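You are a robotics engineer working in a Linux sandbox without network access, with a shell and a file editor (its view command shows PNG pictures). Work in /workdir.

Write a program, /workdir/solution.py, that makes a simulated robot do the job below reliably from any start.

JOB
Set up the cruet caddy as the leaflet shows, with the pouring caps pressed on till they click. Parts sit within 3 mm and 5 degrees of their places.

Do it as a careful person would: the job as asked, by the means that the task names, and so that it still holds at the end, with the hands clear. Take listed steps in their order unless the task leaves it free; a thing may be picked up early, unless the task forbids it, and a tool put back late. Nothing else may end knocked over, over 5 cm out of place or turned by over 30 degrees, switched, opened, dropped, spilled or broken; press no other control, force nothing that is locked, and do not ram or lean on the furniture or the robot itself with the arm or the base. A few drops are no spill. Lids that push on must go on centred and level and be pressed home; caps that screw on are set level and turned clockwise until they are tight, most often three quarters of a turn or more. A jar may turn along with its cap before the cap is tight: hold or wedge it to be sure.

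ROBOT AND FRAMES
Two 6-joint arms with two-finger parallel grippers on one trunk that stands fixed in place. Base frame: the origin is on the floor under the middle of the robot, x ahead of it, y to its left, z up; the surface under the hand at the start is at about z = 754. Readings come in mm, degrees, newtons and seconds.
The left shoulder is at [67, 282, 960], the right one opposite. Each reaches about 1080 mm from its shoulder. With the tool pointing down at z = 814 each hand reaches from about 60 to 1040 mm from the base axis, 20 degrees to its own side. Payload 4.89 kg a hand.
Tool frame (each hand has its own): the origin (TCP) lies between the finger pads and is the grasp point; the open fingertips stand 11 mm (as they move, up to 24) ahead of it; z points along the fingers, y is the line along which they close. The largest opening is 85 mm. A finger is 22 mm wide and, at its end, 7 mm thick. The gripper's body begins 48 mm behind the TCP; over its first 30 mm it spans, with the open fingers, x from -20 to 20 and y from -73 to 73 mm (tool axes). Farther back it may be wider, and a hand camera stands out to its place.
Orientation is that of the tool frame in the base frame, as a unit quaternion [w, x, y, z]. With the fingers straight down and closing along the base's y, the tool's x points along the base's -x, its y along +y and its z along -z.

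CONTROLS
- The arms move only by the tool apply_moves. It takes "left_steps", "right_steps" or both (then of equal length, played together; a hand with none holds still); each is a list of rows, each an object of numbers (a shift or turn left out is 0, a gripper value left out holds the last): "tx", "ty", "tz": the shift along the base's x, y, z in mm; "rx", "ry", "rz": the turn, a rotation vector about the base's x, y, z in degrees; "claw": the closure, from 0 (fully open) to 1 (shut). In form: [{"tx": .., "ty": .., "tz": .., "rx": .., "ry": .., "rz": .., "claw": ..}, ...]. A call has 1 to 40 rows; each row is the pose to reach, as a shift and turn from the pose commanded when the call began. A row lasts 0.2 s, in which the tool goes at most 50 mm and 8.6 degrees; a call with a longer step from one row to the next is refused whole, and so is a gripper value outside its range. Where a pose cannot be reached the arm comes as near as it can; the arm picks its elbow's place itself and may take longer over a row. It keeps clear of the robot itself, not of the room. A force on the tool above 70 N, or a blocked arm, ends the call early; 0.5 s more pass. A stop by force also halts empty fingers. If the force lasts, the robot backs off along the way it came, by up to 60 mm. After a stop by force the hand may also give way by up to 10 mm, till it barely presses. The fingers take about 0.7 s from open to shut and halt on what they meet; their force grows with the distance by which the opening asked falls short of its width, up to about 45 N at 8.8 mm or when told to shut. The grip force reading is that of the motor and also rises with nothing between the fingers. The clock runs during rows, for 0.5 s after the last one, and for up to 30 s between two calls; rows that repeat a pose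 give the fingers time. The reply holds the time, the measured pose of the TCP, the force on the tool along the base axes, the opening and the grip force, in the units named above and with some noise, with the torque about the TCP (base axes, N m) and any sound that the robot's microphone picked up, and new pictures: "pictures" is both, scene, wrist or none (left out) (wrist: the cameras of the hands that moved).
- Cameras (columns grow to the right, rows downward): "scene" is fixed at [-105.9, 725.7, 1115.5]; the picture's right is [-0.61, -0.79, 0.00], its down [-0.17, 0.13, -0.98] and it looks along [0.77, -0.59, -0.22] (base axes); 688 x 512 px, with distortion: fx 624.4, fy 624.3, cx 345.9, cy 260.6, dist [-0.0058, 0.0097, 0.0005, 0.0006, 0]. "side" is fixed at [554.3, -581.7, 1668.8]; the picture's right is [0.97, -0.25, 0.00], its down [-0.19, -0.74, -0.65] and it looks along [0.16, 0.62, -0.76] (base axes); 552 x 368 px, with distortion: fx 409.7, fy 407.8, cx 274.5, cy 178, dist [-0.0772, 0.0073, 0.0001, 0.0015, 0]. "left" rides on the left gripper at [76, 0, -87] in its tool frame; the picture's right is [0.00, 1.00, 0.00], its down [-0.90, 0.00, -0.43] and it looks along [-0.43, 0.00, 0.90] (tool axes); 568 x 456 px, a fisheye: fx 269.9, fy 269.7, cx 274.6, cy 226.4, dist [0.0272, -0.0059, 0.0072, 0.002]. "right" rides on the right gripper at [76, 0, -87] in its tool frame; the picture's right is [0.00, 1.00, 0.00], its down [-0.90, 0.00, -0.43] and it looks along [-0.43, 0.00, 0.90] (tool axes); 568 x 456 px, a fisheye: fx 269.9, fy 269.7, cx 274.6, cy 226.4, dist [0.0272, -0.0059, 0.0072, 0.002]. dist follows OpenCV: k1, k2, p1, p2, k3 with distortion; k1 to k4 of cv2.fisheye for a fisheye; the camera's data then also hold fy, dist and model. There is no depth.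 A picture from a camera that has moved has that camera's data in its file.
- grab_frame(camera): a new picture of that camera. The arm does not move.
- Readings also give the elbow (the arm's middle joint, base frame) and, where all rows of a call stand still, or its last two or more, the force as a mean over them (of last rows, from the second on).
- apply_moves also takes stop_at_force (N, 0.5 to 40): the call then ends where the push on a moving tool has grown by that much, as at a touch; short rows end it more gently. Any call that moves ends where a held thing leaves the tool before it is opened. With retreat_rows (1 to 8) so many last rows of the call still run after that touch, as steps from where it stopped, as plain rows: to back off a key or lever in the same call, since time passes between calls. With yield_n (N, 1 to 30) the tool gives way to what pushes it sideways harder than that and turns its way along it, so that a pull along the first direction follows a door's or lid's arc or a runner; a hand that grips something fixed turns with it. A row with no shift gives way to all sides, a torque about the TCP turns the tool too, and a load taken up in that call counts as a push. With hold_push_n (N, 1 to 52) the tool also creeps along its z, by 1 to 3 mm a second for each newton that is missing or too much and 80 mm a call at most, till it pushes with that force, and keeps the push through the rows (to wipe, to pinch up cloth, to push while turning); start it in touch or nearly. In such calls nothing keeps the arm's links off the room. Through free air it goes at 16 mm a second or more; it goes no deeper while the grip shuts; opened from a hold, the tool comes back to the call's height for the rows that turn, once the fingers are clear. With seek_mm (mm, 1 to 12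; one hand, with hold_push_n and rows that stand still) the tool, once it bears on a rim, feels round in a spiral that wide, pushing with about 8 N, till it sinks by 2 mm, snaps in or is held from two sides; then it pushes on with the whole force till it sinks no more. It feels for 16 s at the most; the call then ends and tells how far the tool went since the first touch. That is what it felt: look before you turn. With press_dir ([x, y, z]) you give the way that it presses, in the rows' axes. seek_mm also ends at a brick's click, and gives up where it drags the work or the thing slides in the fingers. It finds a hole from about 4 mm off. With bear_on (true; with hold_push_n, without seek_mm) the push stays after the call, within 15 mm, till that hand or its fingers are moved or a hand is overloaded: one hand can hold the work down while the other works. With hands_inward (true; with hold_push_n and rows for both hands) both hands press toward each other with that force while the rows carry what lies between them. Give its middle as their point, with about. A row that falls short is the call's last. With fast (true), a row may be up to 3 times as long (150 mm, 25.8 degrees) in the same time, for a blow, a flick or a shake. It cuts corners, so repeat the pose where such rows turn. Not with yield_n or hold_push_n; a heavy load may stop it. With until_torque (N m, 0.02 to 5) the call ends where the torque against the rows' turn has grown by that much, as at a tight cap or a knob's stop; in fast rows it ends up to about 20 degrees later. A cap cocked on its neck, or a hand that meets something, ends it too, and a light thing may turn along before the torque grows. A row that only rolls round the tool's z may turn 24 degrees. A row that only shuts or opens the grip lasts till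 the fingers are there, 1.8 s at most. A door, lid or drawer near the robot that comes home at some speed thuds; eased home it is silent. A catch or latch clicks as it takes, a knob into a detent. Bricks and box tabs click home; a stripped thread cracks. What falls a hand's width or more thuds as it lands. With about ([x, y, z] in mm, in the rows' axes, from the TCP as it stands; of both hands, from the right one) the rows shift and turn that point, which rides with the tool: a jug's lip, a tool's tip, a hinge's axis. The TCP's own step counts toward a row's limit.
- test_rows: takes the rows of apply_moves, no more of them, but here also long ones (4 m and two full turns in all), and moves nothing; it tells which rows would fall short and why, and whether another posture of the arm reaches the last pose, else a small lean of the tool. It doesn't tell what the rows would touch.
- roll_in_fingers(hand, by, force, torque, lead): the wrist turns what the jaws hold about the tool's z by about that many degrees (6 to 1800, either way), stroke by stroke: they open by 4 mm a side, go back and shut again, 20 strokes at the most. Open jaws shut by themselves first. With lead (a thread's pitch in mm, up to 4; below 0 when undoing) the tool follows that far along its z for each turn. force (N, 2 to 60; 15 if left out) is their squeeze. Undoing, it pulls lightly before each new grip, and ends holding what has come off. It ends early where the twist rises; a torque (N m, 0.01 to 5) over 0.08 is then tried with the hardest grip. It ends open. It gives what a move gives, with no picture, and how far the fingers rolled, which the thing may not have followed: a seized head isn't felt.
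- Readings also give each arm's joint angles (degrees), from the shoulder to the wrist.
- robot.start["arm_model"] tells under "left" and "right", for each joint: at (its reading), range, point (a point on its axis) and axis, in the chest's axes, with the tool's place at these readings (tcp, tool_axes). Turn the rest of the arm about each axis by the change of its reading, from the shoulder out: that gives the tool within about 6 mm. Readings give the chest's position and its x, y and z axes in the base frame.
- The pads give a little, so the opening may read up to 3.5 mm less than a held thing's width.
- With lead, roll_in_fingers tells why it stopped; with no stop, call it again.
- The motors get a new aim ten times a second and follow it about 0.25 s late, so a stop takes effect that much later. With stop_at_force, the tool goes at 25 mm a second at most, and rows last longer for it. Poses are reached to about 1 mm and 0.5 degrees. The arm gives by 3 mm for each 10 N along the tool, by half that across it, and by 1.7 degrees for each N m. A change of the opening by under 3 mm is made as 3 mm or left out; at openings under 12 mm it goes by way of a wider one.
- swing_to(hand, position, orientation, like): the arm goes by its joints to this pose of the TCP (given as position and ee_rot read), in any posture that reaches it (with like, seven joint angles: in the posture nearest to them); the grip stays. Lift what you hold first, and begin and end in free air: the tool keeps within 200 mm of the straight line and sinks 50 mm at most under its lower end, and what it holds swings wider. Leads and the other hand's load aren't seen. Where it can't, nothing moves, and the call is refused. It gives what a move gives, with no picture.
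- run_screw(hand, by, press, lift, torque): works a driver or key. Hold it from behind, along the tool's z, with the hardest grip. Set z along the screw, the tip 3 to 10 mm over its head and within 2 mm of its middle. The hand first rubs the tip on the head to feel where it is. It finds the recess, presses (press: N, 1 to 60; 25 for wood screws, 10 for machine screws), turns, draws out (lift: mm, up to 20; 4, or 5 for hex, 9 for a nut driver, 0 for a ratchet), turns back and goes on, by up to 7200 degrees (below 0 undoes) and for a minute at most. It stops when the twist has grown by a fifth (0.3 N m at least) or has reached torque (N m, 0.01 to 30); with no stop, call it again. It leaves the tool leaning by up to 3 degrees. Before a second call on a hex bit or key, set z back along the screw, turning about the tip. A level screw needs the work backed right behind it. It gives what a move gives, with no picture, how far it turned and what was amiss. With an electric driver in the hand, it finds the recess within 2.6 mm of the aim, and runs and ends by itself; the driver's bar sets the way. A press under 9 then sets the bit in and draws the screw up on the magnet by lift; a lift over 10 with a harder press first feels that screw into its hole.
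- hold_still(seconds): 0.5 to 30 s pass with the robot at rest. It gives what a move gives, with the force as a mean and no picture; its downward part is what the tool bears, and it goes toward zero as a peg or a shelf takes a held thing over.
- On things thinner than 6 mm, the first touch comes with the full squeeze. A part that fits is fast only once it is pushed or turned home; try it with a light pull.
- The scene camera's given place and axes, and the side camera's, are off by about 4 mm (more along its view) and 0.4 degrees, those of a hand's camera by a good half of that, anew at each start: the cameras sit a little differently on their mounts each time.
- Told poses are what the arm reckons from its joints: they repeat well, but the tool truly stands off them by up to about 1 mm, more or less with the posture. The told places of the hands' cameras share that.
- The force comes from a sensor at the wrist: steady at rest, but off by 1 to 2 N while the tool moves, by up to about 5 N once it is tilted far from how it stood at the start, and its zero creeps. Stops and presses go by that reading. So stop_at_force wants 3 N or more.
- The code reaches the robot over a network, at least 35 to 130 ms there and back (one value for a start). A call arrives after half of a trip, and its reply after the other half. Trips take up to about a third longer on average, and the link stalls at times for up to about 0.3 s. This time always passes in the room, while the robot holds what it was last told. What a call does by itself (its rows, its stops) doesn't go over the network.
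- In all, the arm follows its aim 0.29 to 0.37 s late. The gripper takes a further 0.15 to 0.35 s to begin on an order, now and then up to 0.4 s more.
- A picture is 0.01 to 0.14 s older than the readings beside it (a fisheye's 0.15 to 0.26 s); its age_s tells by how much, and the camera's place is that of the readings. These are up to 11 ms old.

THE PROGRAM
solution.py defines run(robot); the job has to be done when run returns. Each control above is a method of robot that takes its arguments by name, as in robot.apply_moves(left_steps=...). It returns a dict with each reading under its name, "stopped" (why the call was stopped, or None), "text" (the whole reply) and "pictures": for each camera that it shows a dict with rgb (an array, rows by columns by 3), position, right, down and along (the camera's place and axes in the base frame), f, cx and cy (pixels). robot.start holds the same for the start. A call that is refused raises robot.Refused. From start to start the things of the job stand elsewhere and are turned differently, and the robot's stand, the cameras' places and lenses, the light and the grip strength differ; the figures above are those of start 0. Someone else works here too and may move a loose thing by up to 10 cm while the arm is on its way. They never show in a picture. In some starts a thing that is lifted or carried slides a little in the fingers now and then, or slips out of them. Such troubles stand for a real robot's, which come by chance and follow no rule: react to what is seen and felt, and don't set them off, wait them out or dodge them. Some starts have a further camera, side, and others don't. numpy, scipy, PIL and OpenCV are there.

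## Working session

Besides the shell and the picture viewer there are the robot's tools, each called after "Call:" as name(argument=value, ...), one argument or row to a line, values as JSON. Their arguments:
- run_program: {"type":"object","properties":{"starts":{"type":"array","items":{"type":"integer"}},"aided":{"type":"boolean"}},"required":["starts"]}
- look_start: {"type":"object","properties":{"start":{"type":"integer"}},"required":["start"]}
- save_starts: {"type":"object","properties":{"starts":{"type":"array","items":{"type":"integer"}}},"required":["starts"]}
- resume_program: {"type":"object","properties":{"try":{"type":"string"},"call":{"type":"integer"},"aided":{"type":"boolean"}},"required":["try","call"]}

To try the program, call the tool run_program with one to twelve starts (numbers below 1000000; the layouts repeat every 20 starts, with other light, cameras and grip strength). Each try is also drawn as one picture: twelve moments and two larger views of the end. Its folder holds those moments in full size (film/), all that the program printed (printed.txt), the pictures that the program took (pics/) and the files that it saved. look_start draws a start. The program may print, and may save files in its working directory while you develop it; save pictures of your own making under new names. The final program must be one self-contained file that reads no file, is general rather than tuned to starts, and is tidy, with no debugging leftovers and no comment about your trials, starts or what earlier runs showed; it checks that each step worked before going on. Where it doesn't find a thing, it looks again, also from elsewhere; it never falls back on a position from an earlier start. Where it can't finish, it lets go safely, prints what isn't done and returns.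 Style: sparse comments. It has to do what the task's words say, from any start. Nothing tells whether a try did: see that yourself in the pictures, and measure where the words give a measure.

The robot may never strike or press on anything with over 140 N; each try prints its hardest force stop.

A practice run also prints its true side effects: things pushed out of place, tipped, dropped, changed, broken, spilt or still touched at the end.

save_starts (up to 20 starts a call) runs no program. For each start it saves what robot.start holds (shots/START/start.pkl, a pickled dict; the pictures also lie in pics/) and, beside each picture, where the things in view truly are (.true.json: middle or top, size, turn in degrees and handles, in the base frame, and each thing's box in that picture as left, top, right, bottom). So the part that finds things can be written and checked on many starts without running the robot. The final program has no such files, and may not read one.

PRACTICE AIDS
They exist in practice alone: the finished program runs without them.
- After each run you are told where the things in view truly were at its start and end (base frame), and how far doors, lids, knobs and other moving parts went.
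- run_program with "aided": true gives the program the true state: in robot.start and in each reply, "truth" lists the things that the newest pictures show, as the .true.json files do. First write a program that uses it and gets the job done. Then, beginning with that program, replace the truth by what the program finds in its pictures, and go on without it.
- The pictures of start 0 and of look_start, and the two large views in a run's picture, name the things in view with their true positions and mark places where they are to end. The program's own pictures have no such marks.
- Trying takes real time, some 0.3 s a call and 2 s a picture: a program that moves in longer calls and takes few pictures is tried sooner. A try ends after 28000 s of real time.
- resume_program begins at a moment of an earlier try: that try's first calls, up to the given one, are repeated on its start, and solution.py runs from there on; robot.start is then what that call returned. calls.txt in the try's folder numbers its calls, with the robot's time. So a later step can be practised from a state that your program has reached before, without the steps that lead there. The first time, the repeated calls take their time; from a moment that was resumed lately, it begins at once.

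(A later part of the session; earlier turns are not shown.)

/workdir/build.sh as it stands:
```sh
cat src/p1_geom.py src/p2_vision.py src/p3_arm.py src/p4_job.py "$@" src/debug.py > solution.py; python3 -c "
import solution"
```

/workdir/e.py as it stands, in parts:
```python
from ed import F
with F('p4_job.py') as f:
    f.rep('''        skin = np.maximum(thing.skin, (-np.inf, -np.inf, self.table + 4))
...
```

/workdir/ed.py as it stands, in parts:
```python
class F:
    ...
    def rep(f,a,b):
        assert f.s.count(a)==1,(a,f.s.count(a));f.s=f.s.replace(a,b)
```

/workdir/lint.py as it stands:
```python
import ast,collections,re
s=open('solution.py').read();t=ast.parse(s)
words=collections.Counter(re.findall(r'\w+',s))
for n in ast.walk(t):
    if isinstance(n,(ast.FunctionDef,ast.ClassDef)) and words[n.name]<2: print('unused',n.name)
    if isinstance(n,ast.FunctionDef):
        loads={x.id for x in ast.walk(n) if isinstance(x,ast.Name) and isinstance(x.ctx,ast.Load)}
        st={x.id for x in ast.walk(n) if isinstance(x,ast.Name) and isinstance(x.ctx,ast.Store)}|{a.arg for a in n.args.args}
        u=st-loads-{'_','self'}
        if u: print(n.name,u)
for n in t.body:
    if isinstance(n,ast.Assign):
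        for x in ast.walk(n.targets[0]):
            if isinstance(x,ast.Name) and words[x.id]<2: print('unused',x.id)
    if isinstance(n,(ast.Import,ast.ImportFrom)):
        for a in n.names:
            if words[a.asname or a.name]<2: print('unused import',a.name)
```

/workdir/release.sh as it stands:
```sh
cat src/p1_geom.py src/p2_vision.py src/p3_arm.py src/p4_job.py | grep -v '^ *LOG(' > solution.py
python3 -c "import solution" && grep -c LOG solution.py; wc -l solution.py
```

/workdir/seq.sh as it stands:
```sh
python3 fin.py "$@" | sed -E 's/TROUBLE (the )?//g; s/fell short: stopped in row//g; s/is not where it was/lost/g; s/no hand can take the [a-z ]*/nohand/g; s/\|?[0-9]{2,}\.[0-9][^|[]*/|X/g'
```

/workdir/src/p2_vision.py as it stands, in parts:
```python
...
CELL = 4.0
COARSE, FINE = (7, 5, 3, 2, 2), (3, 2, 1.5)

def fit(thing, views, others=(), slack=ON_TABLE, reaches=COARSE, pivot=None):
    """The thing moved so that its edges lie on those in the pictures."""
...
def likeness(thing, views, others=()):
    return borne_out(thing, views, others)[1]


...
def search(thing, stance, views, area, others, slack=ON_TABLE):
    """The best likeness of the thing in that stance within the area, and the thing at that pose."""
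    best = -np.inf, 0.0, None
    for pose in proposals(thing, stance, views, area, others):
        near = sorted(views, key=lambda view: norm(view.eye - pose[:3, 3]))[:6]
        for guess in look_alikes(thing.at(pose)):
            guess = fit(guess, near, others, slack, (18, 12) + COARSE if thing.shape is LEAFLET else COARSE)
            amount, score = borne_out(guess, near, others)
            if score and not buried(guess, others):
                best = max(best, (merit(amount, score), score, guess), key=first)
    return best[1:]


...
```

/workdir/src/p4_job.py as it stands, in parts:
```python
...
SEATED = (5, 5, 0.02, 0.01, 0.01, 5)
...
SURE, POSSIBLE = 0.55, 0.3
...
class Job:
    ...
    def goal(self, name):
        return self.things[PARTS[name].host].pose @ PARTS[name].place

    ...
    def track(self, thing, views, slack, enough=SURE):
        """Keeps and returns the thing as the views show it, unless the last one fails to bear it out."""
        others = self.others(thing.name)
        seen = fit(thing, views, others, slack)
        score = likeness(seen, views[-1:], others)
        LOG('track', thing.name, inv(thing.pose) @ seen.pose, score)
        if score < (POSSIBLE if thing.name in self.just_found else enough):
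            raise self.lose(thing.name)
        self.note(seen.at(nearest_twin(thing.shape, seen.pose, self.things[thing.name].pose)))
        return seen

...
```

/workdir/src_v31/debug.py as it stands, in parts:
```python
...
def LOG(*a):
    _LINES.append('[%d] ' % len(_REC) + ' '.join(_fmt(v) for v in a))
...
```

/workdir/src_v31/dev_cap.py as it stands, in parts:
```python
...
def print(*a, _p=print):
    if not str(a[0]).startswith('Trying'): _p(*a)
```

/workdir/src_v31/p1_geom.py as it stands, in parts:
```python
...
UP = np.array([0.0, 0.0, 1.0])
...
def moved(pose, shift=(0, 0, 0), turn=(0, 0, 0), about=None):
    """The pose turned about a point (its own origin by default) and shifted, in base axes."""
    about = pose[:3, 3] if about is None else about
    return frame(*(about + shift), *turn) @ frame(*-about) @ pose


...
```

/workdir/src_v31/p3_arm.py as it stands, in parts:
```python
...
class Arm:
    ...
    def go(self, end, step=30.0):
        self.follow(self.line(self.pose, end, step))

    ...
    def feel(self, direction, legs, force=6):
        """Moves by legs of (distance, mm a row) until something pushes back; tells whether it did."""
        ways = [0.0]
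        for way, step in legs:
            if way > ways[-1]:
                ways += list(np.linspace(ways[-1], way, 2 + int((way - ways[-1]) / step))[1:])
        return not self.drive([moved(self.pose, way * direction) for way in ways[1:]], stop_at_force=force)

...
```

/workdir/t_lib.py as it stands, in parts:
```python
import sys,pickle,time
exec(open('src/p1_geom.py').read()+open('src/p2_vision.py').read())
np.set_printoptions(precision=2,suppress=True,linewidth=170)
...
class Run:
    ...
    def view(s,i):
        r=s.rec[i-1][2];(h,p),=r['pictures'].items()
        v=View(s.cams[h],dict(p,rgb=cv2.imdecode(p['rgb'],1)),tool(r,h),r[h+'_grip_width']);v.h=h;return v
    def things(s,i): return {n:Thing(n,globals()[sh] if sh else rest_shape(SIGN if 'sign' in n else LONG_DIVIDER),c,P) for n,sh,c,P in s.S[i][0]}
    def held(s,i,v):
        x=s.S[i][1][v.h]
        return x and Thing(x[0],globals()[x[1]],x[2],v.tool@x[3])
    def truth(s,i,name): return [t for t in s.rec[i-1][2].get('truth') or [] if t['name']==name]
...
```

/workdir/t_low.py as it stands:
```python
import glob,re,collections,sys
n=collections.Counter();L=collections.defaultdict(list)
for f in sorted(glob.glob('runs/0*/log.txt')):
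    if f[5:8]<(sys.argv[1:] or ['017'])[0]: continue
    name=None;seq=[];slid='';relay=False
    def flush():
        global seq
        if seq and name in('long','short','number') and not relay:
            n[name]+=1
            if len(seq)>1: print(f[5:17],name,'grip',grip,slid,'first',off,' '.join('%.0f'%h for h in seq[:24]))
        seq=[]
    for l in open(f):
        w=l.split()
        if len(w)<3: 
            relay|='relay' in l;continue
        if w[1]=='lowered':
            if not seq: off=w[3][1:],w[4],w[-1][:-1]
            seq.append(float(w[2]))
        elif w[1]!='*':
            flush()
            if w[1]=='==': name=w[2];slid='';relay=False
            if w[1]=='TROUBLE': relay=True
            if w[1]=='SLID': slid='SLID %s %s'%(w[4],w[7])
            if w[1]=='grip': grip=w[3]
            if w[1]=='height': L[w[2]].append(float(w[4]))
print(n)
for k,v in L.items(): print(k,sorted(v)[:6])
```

Call:
run_program(
  starts=[205,165,182,175],
  aided=true,
)

```text
start 205: the program ran to its end; ended at 985 s after 374 calls; force stops 0; side effects: none; picture: runs/034_start205/film.png
truly, at the start (base frame, mm): cruet caddy middle [618.0, 66.0, 765.0], turned 85.0 degrees; long divider middle [787.0, 296.0, 776.0], turned -105.0 degrees; short divider middle [706.0, 318.0, 776.0], turned -105.0 degrees; number sign middle [899.0, 246.0, 820.0], turned -99.0 degrees; soy cruet middle [846.0, 123.0, 792.0], turned 28.0 degrees; vinegar cruet middle [791.0, -186.0, 792.0], turned -82.0 degrees; chilli pot middle [844.0, -17.0, 772.0], turned 63.0 degrees; chilli pot lid middle [667.0, -317.0, 757.0], turned -153.0 degrees; wipes carton middle [603.0, -142.0, 780.0], turned -47.0 degrees; pouring cap middle [733.0, -108.0,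 755.0], turned -113.0 degrees; pouring cap middle [1069.0, -248.0, 755.0], turned 102.0 degrees; divider rest middle [746.0, 307.0, 753.0], turned -105.0 degrees; sign rest middle [899.0, 246.0, 753.0], turned -99.0 degrees
truly, at the end (base frame, mm): cruet caddy middle [619.0, 68.0, 765.0], turned 85.0 degrees; long divider middle [628.0, 67.0, 776.0], turned 85.0 degrees; short divider middle [627.0, 53.0, 776.0], turned 175.0 degrees; number sign middle [549.0, 74.0, 820.0], turned -95.0 degrees; soy cruet middle [846.0, 123.0, 792.0], turned 28.0 degrees; vinegar cruet middle [791.0, -186.0, 792.0], turned -82.0 degrees; chilli pot middle [844.0, -17.0, 772.0], turned 63.0 degrees; chilli pot lid middle [667.0, -317.0, 757.0], turned -153.0 degrees; wipes carton middle [603.0, -142.0, 780.0], turned -47.0 degrees; pouring cap middle [733.0, -108.0, 755.0], turned -113.0 degrees; pouring cap middle [1069.0, -248.0, 755.0], turned 102.0 degrees
Trying again: the long divider is not where it was
Trying again: the short divider is not where it was
Trying again: the number sign is not where it was
The caddy is set up.

start 165: the program ran to its end; ended at 1044 s after 375 calls; force stops 0; side effects: none; picture: runs/034_start165/film.png
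truly, at the start (base frame, mm): cruet caddy middle [618.0, 66.0, 765.0], turned 85.0 degrees; long divider middle [787.0, 296.0, 776.0], turned -105.0 degrees; short divider middle [706.0, 318.0, 776.0], turned -105.0 degrees; number sign middle [899.0, 246.0, 820.0], turned -99.0 degrees; soy cruet middle [846.0, 123.0, 792.0], turned 28.0 degrees; vinegar cruet middle [791.0, -187.0, 792.0], turned -82.0 degrees; chilli pot middle [844.0, -17.0, 772.0], turned 63.0 degrees; chilli pot lid middle [667.0, -318.0, 757.0], turned -153.0 degrees; wipes carton middle [603.0, -142.0, 780.0], turned -47.0 degrees; pouring cap middle [733.0, -108.0, 755.0], turned -113.0 degrees; pouring cap middle [1069.0, -248.0, 755.0], turned 102.0 degrees; divider rest middle [746.0, 307.0, 753.0], turned -105.0 degrees
truly, at the end (base frame, mm): cruet caddy middle [613.0, 66.0, 765.0], turned 84.0 degrees; long divider middle [622.0, 65.0, 776.0], turned 84.0 degrees; short divider middle [621.0, 51.0, 776.0], turned 174.0 degrees; number sign middle [544.0, 73.0, 820.0], turned -96.0 degrees; soy cruet middle [846.0, 123.0, 792.0], turned 28.0 degrees; vinegar cruet middle [791.0, -187.0, 792.0], turned -82.0 degrees; chilli pot middle [844.0, -17.0, 772.0], turned 63.0 degrees; chilli pot lid middle [667.0, -318.0, 757.0], turned -153.0 degrees; wipes carton middle [603.0, -142.0, 780.0], turned -47.0 degrees; pouring cap middle [733.0, -108.0, 755.0], turned -113.0 degrees; pouring cap middle [1069.0, -248.0, 755.0], turned 102.0 degrees
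Trying again: the long divider is not where it was
Trying again: the short divider is not where it was
Trying again: the caddy is not where it was
Trying again: the number sign is not where it was
The caddy is set up.

start 182: the program ran to its end; ended at 935 s after 362 calls; force stops 0; side effects: none; picture: runs/034_start182/film.png
truly, at the start (base frame, mm): cruet caddy middle [619.0, 149.0, 763.0], turned -3.0 degrees; long divider middle [648.0, 359.0, 774.0], turned -111.0 degrees; short divider middle [570.0, 389.0, 774.0], turned -111.0 degrees; number sign middle [763.0, 420.0, 818.0], turned -75.0 degrees; soy cruet middle [473.0, -238.0, 790.0], turned -166.0 degrees; vinegar cruet middle [440.0, 55.0, 790.0], turned 166.0 degrees; chilli pot middle [847.0, -2.0, 770.0], turned -10.0 degrees; chilli pot lid middle [709.0, -348.0, 754.0], turned 43.0 degrees; wipes carton middle [755.0, -178.0, 777.0], turned 89.0 degrees; pouring cap middle [976.0, -189.0, 753.0], turned 122.0 degrees; pouring cap middle [618.0, -56.0, 753.0], turned 157.0 degrees; divider rest middle [609.0, 374.0, 751.0], turned -111.0 degrees; sign rest middle [763.0, 420.0, 751.0], turned -75.0 degrees
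truly, at the end (base frame, mm): cruet caddy middle [619.0, 149.0, 763.0], turned -3.0 degrees; long divider middle [618.0, 140.0, 774.0], turned -3.0 degrees; short divider middle [605.0, 140.0, 774.0], turned 87.0 degrees; number sign middle [623.0, 219.0, 818.0], turned -3.0 degrees; soy cruet middle [473.0, -238.0, 790.0], turned -166.0 degrees; vinegar cruet middle [440.0, 55.0, 790.0], turned 166.0 degrees; chilli pot middle [847.0, -2.0, 770.0], turned -10.0 degrees; chilli pot lid middle [709.0, -348.0, 754.0], turned 43.0 degrees; wipes carton middle [755.0, -178.0, 777.0], turned 89.0 degrees; pouring cap middle [976.0, -189.0, 753.0], turned 122.0 degrees; pouring cap middle [618.0, -56.0, 753.0], turned 157.0 degrees; divider rest middle [609.0, 374.0, 751.0], turned -111.0 degrees
Trying again: the long divider is not where it was
Trying again: the short divider is not where it was
Trying again: the number sign is not where it was
The caddy is set up.

start 175: the program ran to its end; ended at 904 s after 363 calls; force stops 0; side effects: none; picture: runs/034_start175/film.png
truly, at the start (base frame, mm): cruet caddy middle [666.0, 139.0, 775.0], turned 88.0 degrees; long divider middle [637.0, 386.0, 786.0], turned -61.0 degrees; short divider middle [564.0, 345.0, 786.0], turned -61.0 degrees; number sign middle [752.0, 435.0, 830.0], turned -98.0 degrees; soy cruet middle [519.0, -42.0, 802.0], turned 156.0 degrees; vinegar cruet middle [863.0, -48.0, 802.0], turned 50.0 degrees; chilli pot middle [472.0, -237.0, 782.0], turned 48.0 degrees; chilli pot lid middle [716.0, -101.0, 767.0], turned -69.0 degrees; wipes carton middle [904.0, -124.0, 790.0], turned -168.0 degrees; pouring cap middle [721.0, -274.0, 765.0], turned -31.0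 degrees; pouring cap middle [766.0, -388.0, 765.0], turned -46.0 degrees; divider rest middle [600.0, 366.0, 763.0], turned -61.0 degrees; sign rest middle [752.0, 435.0, 763.0], turned -98.0 degrees; leaflet middle [1042.0, 176.0, 885.0], turned -91.0 degrees
truly, at the end (base frame, mm): cruet caddy middle [668.0, 139.0, 775.0], turned 88.0 degrees; long divider middle [678.0, 139.0, 786.0], turned 88.0 degrees; short divider middle [677.0, 125.0, 786.0], turned -2.0 degrees; number sign middle [598.0, 141.0, 830.0], turned 88.0 degrees; soy cruet middle [519.0, -42.0, 802.0], turned 156.0 degrees; vinegar cruet middle [863.0, -48.0, 802.0], turned 50.0 degrees; chilli pot middle [472.0, -237.0, 782.0], turned 48.0 degrees; chilli pot lid middle [716.0, -101.0, 767.0], turned -69.0 degrees; wipes carton middle [904.0, -124.0, 790.0], turned -168.0 degrees; pouring cap middle [721.0, -274.0, 765.0], turned -31.0 degrees; pouring cap middle [766.0, -388.0, 765.0], turned -46.0 degrees; divider rest middle [601.0, 366.0, 763.0], turned -61.0 degrees
Trying again: the long divider is not where it was
Trying again: the short divider is not where it was
Trying again: the number sign is not where it was
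The caddy is set up.
```

```bash
cd /workdir && sh seq.sh runs/034_* | grep -v cpu | sed -E 's/\{\[[0-9]+\] SWING\}/~/g; s/ (divider|sign) lost//g'; cat runs/034_*/log.txt | grep height | awk '{print $5}' | sort | tr '\n' ' '; echo; grep -B3 -A2 "the caddy is not" runs/034_start165/log.txt | cut -c1-120; cat runs/03[234]_*/log.txt | grep "track caddy" | awk '{print $NF}' | sort | head -12 | tr '\n' ' '
```

```text
     lon~{[64] long}<0.92 14><0.91 14> lon~.s. sho~{[148] short}<0.94 10><0.92 10> shos~.s{[188] caddy lost}.<0.97 0><0.96 0> sho. num~{[282] number}<0.97 45><0.93 45> num~.....................s.
     lon~{[65] long}<0.89 14><0.90 14> lon~.s. sho~{[147] short}<0.91 10><0.91 9> sho~.....................s. num~{[270] number}<0.96 64><0.92 64> nums~.....................s.
     lon~{[65] long}<0.90 14><0.89 14> lon~.s. sho~{[147] short}<0.90 10><0.90 10> shos~.....................s. num~{[270] number}<0.57 92><0.81 49> num~.....................s.
     lons~{[65] long}<0.89 14><0.89 14> lon~.s.s. sho~{[157] short}<0.91 10><0.88 10> sho~.....................s. num~{[279] number}<0.95 64><0.96 64> num~.....................s..
0.28 0.37 0.38 0.50 0.56 0.59 0.62 0.62 0.65 0.65 0.66 0.84 0.86 0.88 0.89 0.90 0.92 0.93 0.94 0.94 0.96 0.97 0.97 
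[185] load <0.58 0.06 0.77 | 0.00 3.37 0.00> 0.81 0.81
[185] SLID <0.57 0.10 0.55 | 0.00 3.36 0.00>
[188] track caddy <0.13 1.37 0.03 | -0.00 -0.00 -0.39> 0.60
[188] TROUBLE the caddy is not where it was
[191] aside 6
[193] load <0.19 0.05 -0.44 | 0.00 0.25 0.00> 0.90 0.90
0.60 0.70 0.74 0.76 0.76 0.76 0.77 0.77 0.78 0.78 0.78 0.79 
```

```bash
cd /workdir && cp -r src src_v34 && sed "s/name in('long','short','number')/name not in('long','short','number','shift','tip')/" t_low.py > t_low2.py && python3 t_low2.py 020 | grep -v "^[a-z]* \[" | cut -c1-150; python3 - <<'E'
import glob,re,collections,numpy as np
n=collections.Counter();H=collections.defaultdict(list)
for f in sorted(glob.glob('runs/0*/log.txt')):
    if f[5:8]<'020': continue
    t=open(f).read()
    for m in re.finditer(r'== (blue|red) cap(.*?)(?===|\Z)',t,re.S):
        p=re.findall(r'press (.*)',m[2])
        if p: 
            n[p[-1].split()[-1]]+=1
            if 'False' in p[-1]: print(f,p[-1])
    for m in re.finditer(r'== (\w+) (.*?)(?===|\Z)',t,re.S):
        l=re.findall(r'lowered (\S+)',m[2])
        if l and 'relay' not in m[2] and 'TROUBLE' not in m[2]: H[m[1]].append(float(l[-1]))
print(n)
for k,v in H.items(): print(k,len(v),np.round(np.percentile(v,[0,5,50,95,100]),1))
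E
```

```text
020_start140 blue grip 34.60  first ('0.15', '-0.26', '-0.35') 9 9 1
028_start172 pot grip 33.70 SLID 2.28 0.24 first ('0.48', '0.76', '-0.10') 5 -0
028_start175 pot grip 20.10  first ('0.42', '-0.00', '-0.46') 5 0
029_start182 soy grip 21.80  first ('1.56', '-0.73', '0.02') 14 15 15 8
Counter({'vinegar': 52, 'soy': 50, 'blue': 43, 'red': 43, 'chilli': 43, 'wipes': 41, 'pot': 41})
Counter({'True': 86})
long 57 [-2.2 -2.1 -1.3  6.1 15.4]
short 56 [-2.1 -1.5 -0.7  2.1 21.2]
number 51 [-1.6 -0.9 -0.5  1.7  5.7]
vinegar 50 [-0.8 -0.8 -0.4  0.7  2.6]
soy 50 [-2.9 -1.9 -1.   0.4  8.1]
blue 43 [-1.2 -1.2  0.1  1.1  1.5]
red 43 [-0.8 -0.1  0.8  1.6  2.3]
chilli 43 [-1.2 -1.  -0.3  0.5  6.1]
wipes 41 [-1.6 -1.4 -0.9 -0.3  3.4]
pot 41 [-2.4 -1.1  0.1  1.2  1.4]
shift 8 [-2.  -1.3  0.6  3.3  3.5]
```

```bash
cd /workdir && cat > src/dev_cock.py <<'E'


_set_down, _N = Job.set_down, collections.Counter()
_OFF = {"pot lid": [(3.5, 0), (0, 3.5), (-3.5, -3.5)], "blue cap": [(3, 0), (0, 5)]}
def _sd(self, arm, goal, mouth, play, wary=False):
    name = arm.held.name
    if mouth and _OFF.get(name):
        LOG('TROUBLE COCK')
        arm.go(moved(arm.pose, goal[:3, :2] @ _OFF[name].pop(0)))
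        arm.feel(-UP, [((arm.pose @ arm.held.pose - goal)[2, 3] - 2, 1)], 6)
        LOG('forced', (arm.pose @ arm.held.pose - goal)[2, 3])
        return True
    return _set_down(self, arm, goal, mouth, play, wary)
Job.set_down = _sd
_done = Job.done
Job.done = lambda s, n: n in ("number sign", "soy cruet", "red cap") or _done(s, n)
Job.check_all = lambda s: None
TRIES = 9
E
sh build.sh src/dev_cock.py; cat runs/033_start20[0-4]/log.txt | grep -B1 "press.*True" | grep press | cut -d' ' -f3- | tr '\n' ';'
```

```text
140.88 (-1.38 -2.30 25.15) True;141.08 (-5.24 -0.25 28.78) True;141.46 (-3.93 -1.99 26.10) True;141.36 (-2.72 -0.88 14.91) True;140.75 (-4.39 1.19 22.44) True;140.85 (-2.64 -2.98 24.46) True;140.97 (-3.73 1.38 23.45) True;140.87 (-4.51 -3.00 28.10) True;138.83 (-2.21 1.16 23.73) True;140.83 (-2.06 1.19 11.51) True;
```

Call:
run_program(
  starts=[205,196],
  aided=true,
)

```text
start 205: the program ran to its end; ended at 647 s after 273 calls; force stops 0; side effects: none; picture: runs/035_start205/film.png
truly, at the start (base frame, mm): cruet caddy middle [618.0, 66.0, 765.0], turned 85.0 degrees; long divider middle [787.0, 296.0, 776.0], turned -105.0 degrees; short divider middle [706.0, 318.0, 776.0], turned -105.0 degrees; number sign middle [899.0, 246.0, 820.0], turned -99.0 degrees; soy cruet middle [846.0, 123.0, 792.0], turned 28.0 degrees; vinegar cruet middle [791.0, -186.0, 792.0], turned -82.0 degrees; chilli pot middle [844.0, -17.0, 772.0], turned 63.0 degrees; chilli pot lid middle [667.0, -317.0, 757.0], turned -153.0 degrees; wipes carton middle [603.0, -142.0, 780.0], turned -47.0 degrees; pouring cap middle [733.0, -108.0, 755.0], turned -113.0 degrees; pouring cap middle [1069.0, -248.0, 755.0], turned 102.0 degrees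; divider rest middle [746.0, 307.0, 753.0], turned -105.0 degrees; sign rest middle [899.0, 246.0, 753.0], turned -99.0 degrees
truly, at the end (base frame, mm): cruet caddy middle [618.0, 66.0, 765.0], turned 85.0 degrees; long divider middle [628.0, 65.0, 776.0], turned 85.0 degrees; short divider middle [626.0, 51.0, 776.0], turned 175.0 degrees; number sign middle [899.0, 246.0, 820.0], turned -99.0 degrees; soy cruet middle [846.0, 123.0, 792.0], turned 28.0 degrees; vinegar cruet middle [658.0, 13.0, 800.0], turned -72.0 degrees; chilli pot middle [664.0, 96.0, 780.0], turned -96.0 degrees; chilli pot lid middle [664.0, 95.0, 818.0], turned -96.0 degrees; wipes carton middle [596.0, 102.0, 788.0], turned -95.0 degrees; pouring cap middle [733.0, -108.0, 755.0], turned -113.0 degrees; pouring cap middle [658.0, 13.0, 853.0], turned 125.0 degrees
The caddy is set up.

start 196: the program ran to its end; ended at 1215 s after 441 calls; force stops 0; side effects: none; picture: runs/035_start196/film.png
truly, at the start (base frame, mm): cruet caddy middle [558.0, 23.0, 772.0], turned 99.0 degrees; long divider middle [635.0, 316.0, 783.0], turned -83.0 degrees; short divider middle [551.0, 306.0, 783.0], turned -83.0 degrees; number sign middle [727.0, 226.0, 827.0], turned -72.0 degrees; soy cruet middle [728.0, -37.0, 799.0], turned -46.0 degrees; vinegar cruet middle [631.0, -156.0, 799.0], turned -1.0 degrees; chilli pot middle [517.0, -298.0, 779.0], turned -151.0 degrees; chilli pot lid middle [840.0, -236.0, 763.0], turned 4.0 degrees; wipes carton middle [702.0, -424.0, 786.0], turned 41.0 degrees; pouring cap middle [617.0, -320.0, 762.0], turned 45.0 degrees; pouring cap middle [722.0, -297.0, 762.0], turned -92.0 degrees; divider rest middle [593.0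, 311.0, 760.0], turned -83.0 degrees; sign rest middle [727.0, 226.0, 760.0], turned -72.0 degrees
truly, at the end (base frame, mm): cruet caddy middle [558.0, 23.0, 772.0], turned 99.0 degrees; long divider middle [568.0, 25.0, 783.0], turned 99.0 degrees; short divider middle [570.0, 11.0, 783.0], turned 9.0 degrees; number sign middle [727.0, 226.0, 827.0], turned -72.0 degrees; soy cruet middle [728.0, -37.0, 799.0], turned -46.0 degrees; vinegar cruet middle [609.0, -17.0, 807.0], turned 6.0 degrees; chilli pot middle [596.0, 64.0, 787.0], turned -81.0 degrees; chilli pot lid middle [595.0, 64.0, 824.0], turned -81.0 degrees; wipes carton middle [529.0, 53.0, 794.0], turned 100.0 degrees; pouring cap middle [617.0, -320.0, 762.0], turned 45.0 degrees; pouring cap middle [609.0, -17.0, 860.0], turned -98.0 degrees; divider rest middle [593.0, 311.0, 760.0], turned -83.0 degrees
Trying again: the blue cap is not where it was
Trying again: the pot lid is not where it was
The caddy is set up.
```

```bash
cd /workdir && for d in 035_start205 035_start196; do echo $d; grep -E "forced|press|(height|sits|anyhow|==) (pot|blue)" runs/$d/log.txt | sed -E 's/sits ([a-z ]+)<[^>]*>/sits/; s/\(\(.*//' | cut -c1-70; done; python3 - <<'E'
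from t_lib import *
import re
for d in ('035_start205','035_start196'):
    R=Run(d)
    for i in map(int,re.findall(r'\[(\d+)\] height pot',open(R.d+'/log.txt').read())):
        print(d,i,[(np.round(t['centre']).tolist(),t['tilt']) for n in ('chilli pot lid','chilli pot') for t in R.truth(i,n)])
E
```

```text
035_start205
[117] == blue cap 10 
[133] == blue cap 10 
[152] forced 2.35
[157] press 142.00 (-0.66 0.09 4.98) False
[158] press 141.50 (-1.15 0.12 10.70) False
[159] press 140.70 (-1.64 0.08 13.94) True
[166] height blue cap 0.83 (0.50 0.49 0.36 0.30 0.13)
[166] sits <0.87 -0.23 -0.00 | -0.00 -0.00 0.00>
[221] == pot lid 7 
[238] forced 1.88
[248] height pot lid 0.76 (0.47 0.56 0.35 0.30 0.27)
[248] sits <3.16 -0.94 0.00 | 0.00 0.00 -0.07>
[248] == pot lid 0 
[272] height pot lid 0.84 (0.57 0.61 0.50 0.45 0.44)
[272] sits <-3.68 0.42 -0.00 | 0.00 -0.00 -0.48>
035_start196
[129] == blue cap 10 
[146] forced 4.76
[151] press 147.12 (-0.64 -0.27 6.00) False
[152] press 146.82 (-1.69 -0.68 12.31) False
[153] press 146.72 (-2.41 -1.18 17.00) False
[154] press 146.52 (-3.11 -0.82 22.94) False
[155] press 146.52 (-3.52 -1.94 29.71) False
[156] press 146.52 (-4.25 -2.33 35.35) False
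[157] press 146.32 (-4.33 -2.34 40.94) False
[158] press 144.62 (-5.34 -3.82 44.30) False
[159] press 141.42 (-9.11 -3.85 47.32) True
[166] height blue cap 0.32 (0.42 0.41 0.24 0.22 0.12)
[172] anyhow blue cap 0.66 (614.45 -15.13 112.60) 5.55
[180] anyhow blue cap 0.54 (613.52 -12.04 112.44) 4.04
[198] anyhow blue cap 0.70 (614.25 -13.35 111.08) 2.82
[207] anyhow blue cap 0.50 (614.14 -13.52 110.75) 0.37
[225] anyhow blue cap 0.70 (605.65 -7.71 120.02) 72.83
[234] anyhow blue cap 0.53 (614.17 -13.71 110.73) 0.02
[234] == blue cap 0 
[253] press 141.32 (-0.56 -0.50 5.51) False
[254] press 141.42 (-1.85 -0.69 11.97) False
[255] press 141.32 (-2.67 -1.13 16.57) False
[256] press 141.42 (-2.93 -0.48 23.05) False
[257] press 141.02 (-3.04 -1.06 27.96) False
[258] press 140.92 (-3.83 -1.88 33.96) False
[259] press 140.82 (-4.21 -1.06 39.98) False
[260] press 140.72 (-4.47 -1.21 44.93) False
[261] press 140.82 (-5.19 -1.69 52.16) False
[268] height blue cap 0.80 (0.45 0.42 0.32 0.28 0.14)
[268] sits <-2.36 -0.07 -0.01 | 0.00 -0.00 -0.00>
[291] height blue cap 0.85 (0.49 0.47 0.38 0.25 0.15)
[291] sits <-0.48 -0.78 -0.01 | 0.00 -0.00 0.00>
[346] == pot lid 7 
[363] forced 4.46
[373] height pot lid 0.50 (0.56 0.67 0.48 0.55 0.38)
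[380] anyhow pot lid 0.83 (594.89 68.74 79.66) 5.54
[388] anyhow pot lid 0.78 (594.48 68.42 79.45) 5.70
[388] == pot lid 7 
[406] forced 1.72
[416] height pot lid 0.89 (0.59 0.67 0.47 0.49 0.38)
[416] sits <-0.01 4.17 -0.00 | -0.00 0.00 -0.42>
[416] == pot lid 0 
[440] height pot lid 0.78 (0.52 0.58 0.46 0.49 0.37)
[440] sits <-0.43 3.84 0.00 | -0.00 -0.00 0.15>
035_start205 248 [([665.0, 99.0, 818.0], 0), ([664.0, 98.0, 780.0], 0)]
035_start205 272 [([664.0, 95.0, 818.0], 0), ([664.0, 96.0, 780.0], 0)]
035_start196 373 [([595.0, 69.0, 828.0], 6), ([595.0, 64.0, 787.0], 0)]
035_start196 416 [([598.0, 65.0, 824.0], 0), ([598.0, 65.0, 787.0], 0)]
035_start196 440 [([595.0, 64.0, 824.0], 0), ([596.0, 64.0, 787.0], 0)]
```

```bash
cd /workdir && python3 - <<'E'
from ed import F
with F('p2_vision.py') as f:
    f.rep("COARSE, FINE = (7, 5, 3, 2, 2), (3, 2, 1.5)","WIDE, COARSE, FINE = (18, 12, 7, 5, 3, 2, 2), (7, 5, 3, 2, 2), (3, 2, 1.5)")
    f.rep("(18, 12) + COARSE if thing","WIDE if thing")
with F('p4_job.py') as f:
    f.rep('''        seen = fit(thing, views, others, slack)
        score = likeness(seen, views[-1:], others)
''','''        seen = fit(thing, views, others, slack)
        if slack is SEATED and likeness(seen, views, others) < SURE:
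            seen = max(seen, fit(thing, views, others, slack, WIDE), key=lambda guess: likeness(guess, views, others))
        score = likeness(seen, views[-1:], others)
''')
from t_lib import *
R=Run('035_start196');ids=sorted(R.S);k=ids.index(166);V=[R.view(i) for i in ids[k-2:k+1]];T=R.things(166);t=T.pop('blue cap');o=list(T.values())
print(R.truth(166,'pouring cap'),t.centre)
for oo in (o,[x for x in o if x.name!='vinegar cruet']):
  for r in (COARSE,WIDE):
    g=fit(t,V,oo,(5,5,.02,.01,.01,5),r);print(g.centre,likeness(g,V,oo))
E
```

```text
[{'name': 'pouring cap', 'centre': [617.0, -320.0, 762.0], 'size': [35.0, 35.0, 26.0], 'yaw': 45.0, 'tilt': 0, 'foot_top_z': [749.0, 775.0]}, {'name': 'pouring cap', 'centre': [614.0, -13.0, 860.0], 'size': [35.0, 35.0, 26.0], 'yaw': -98.0, 'tilt': 0, 'foot_top_z': [847.0, 873.0]}] [608.31 -16.72 860.15]
[610.67 -16.78 860.15] 0.3247114095520868
[613.69 -13.5  860.14] 0.771850544341747
[610.67 -16.78 860.15] 0.3247114095520868
[613.64 -13.55 860.14] 0.7855122630707972
```

```bash
cd /workdir && sh release.sh; python3 lint.py; awk 'length>120' solution.py; sh build.sh
```

```text
0
1852 solution.py
```

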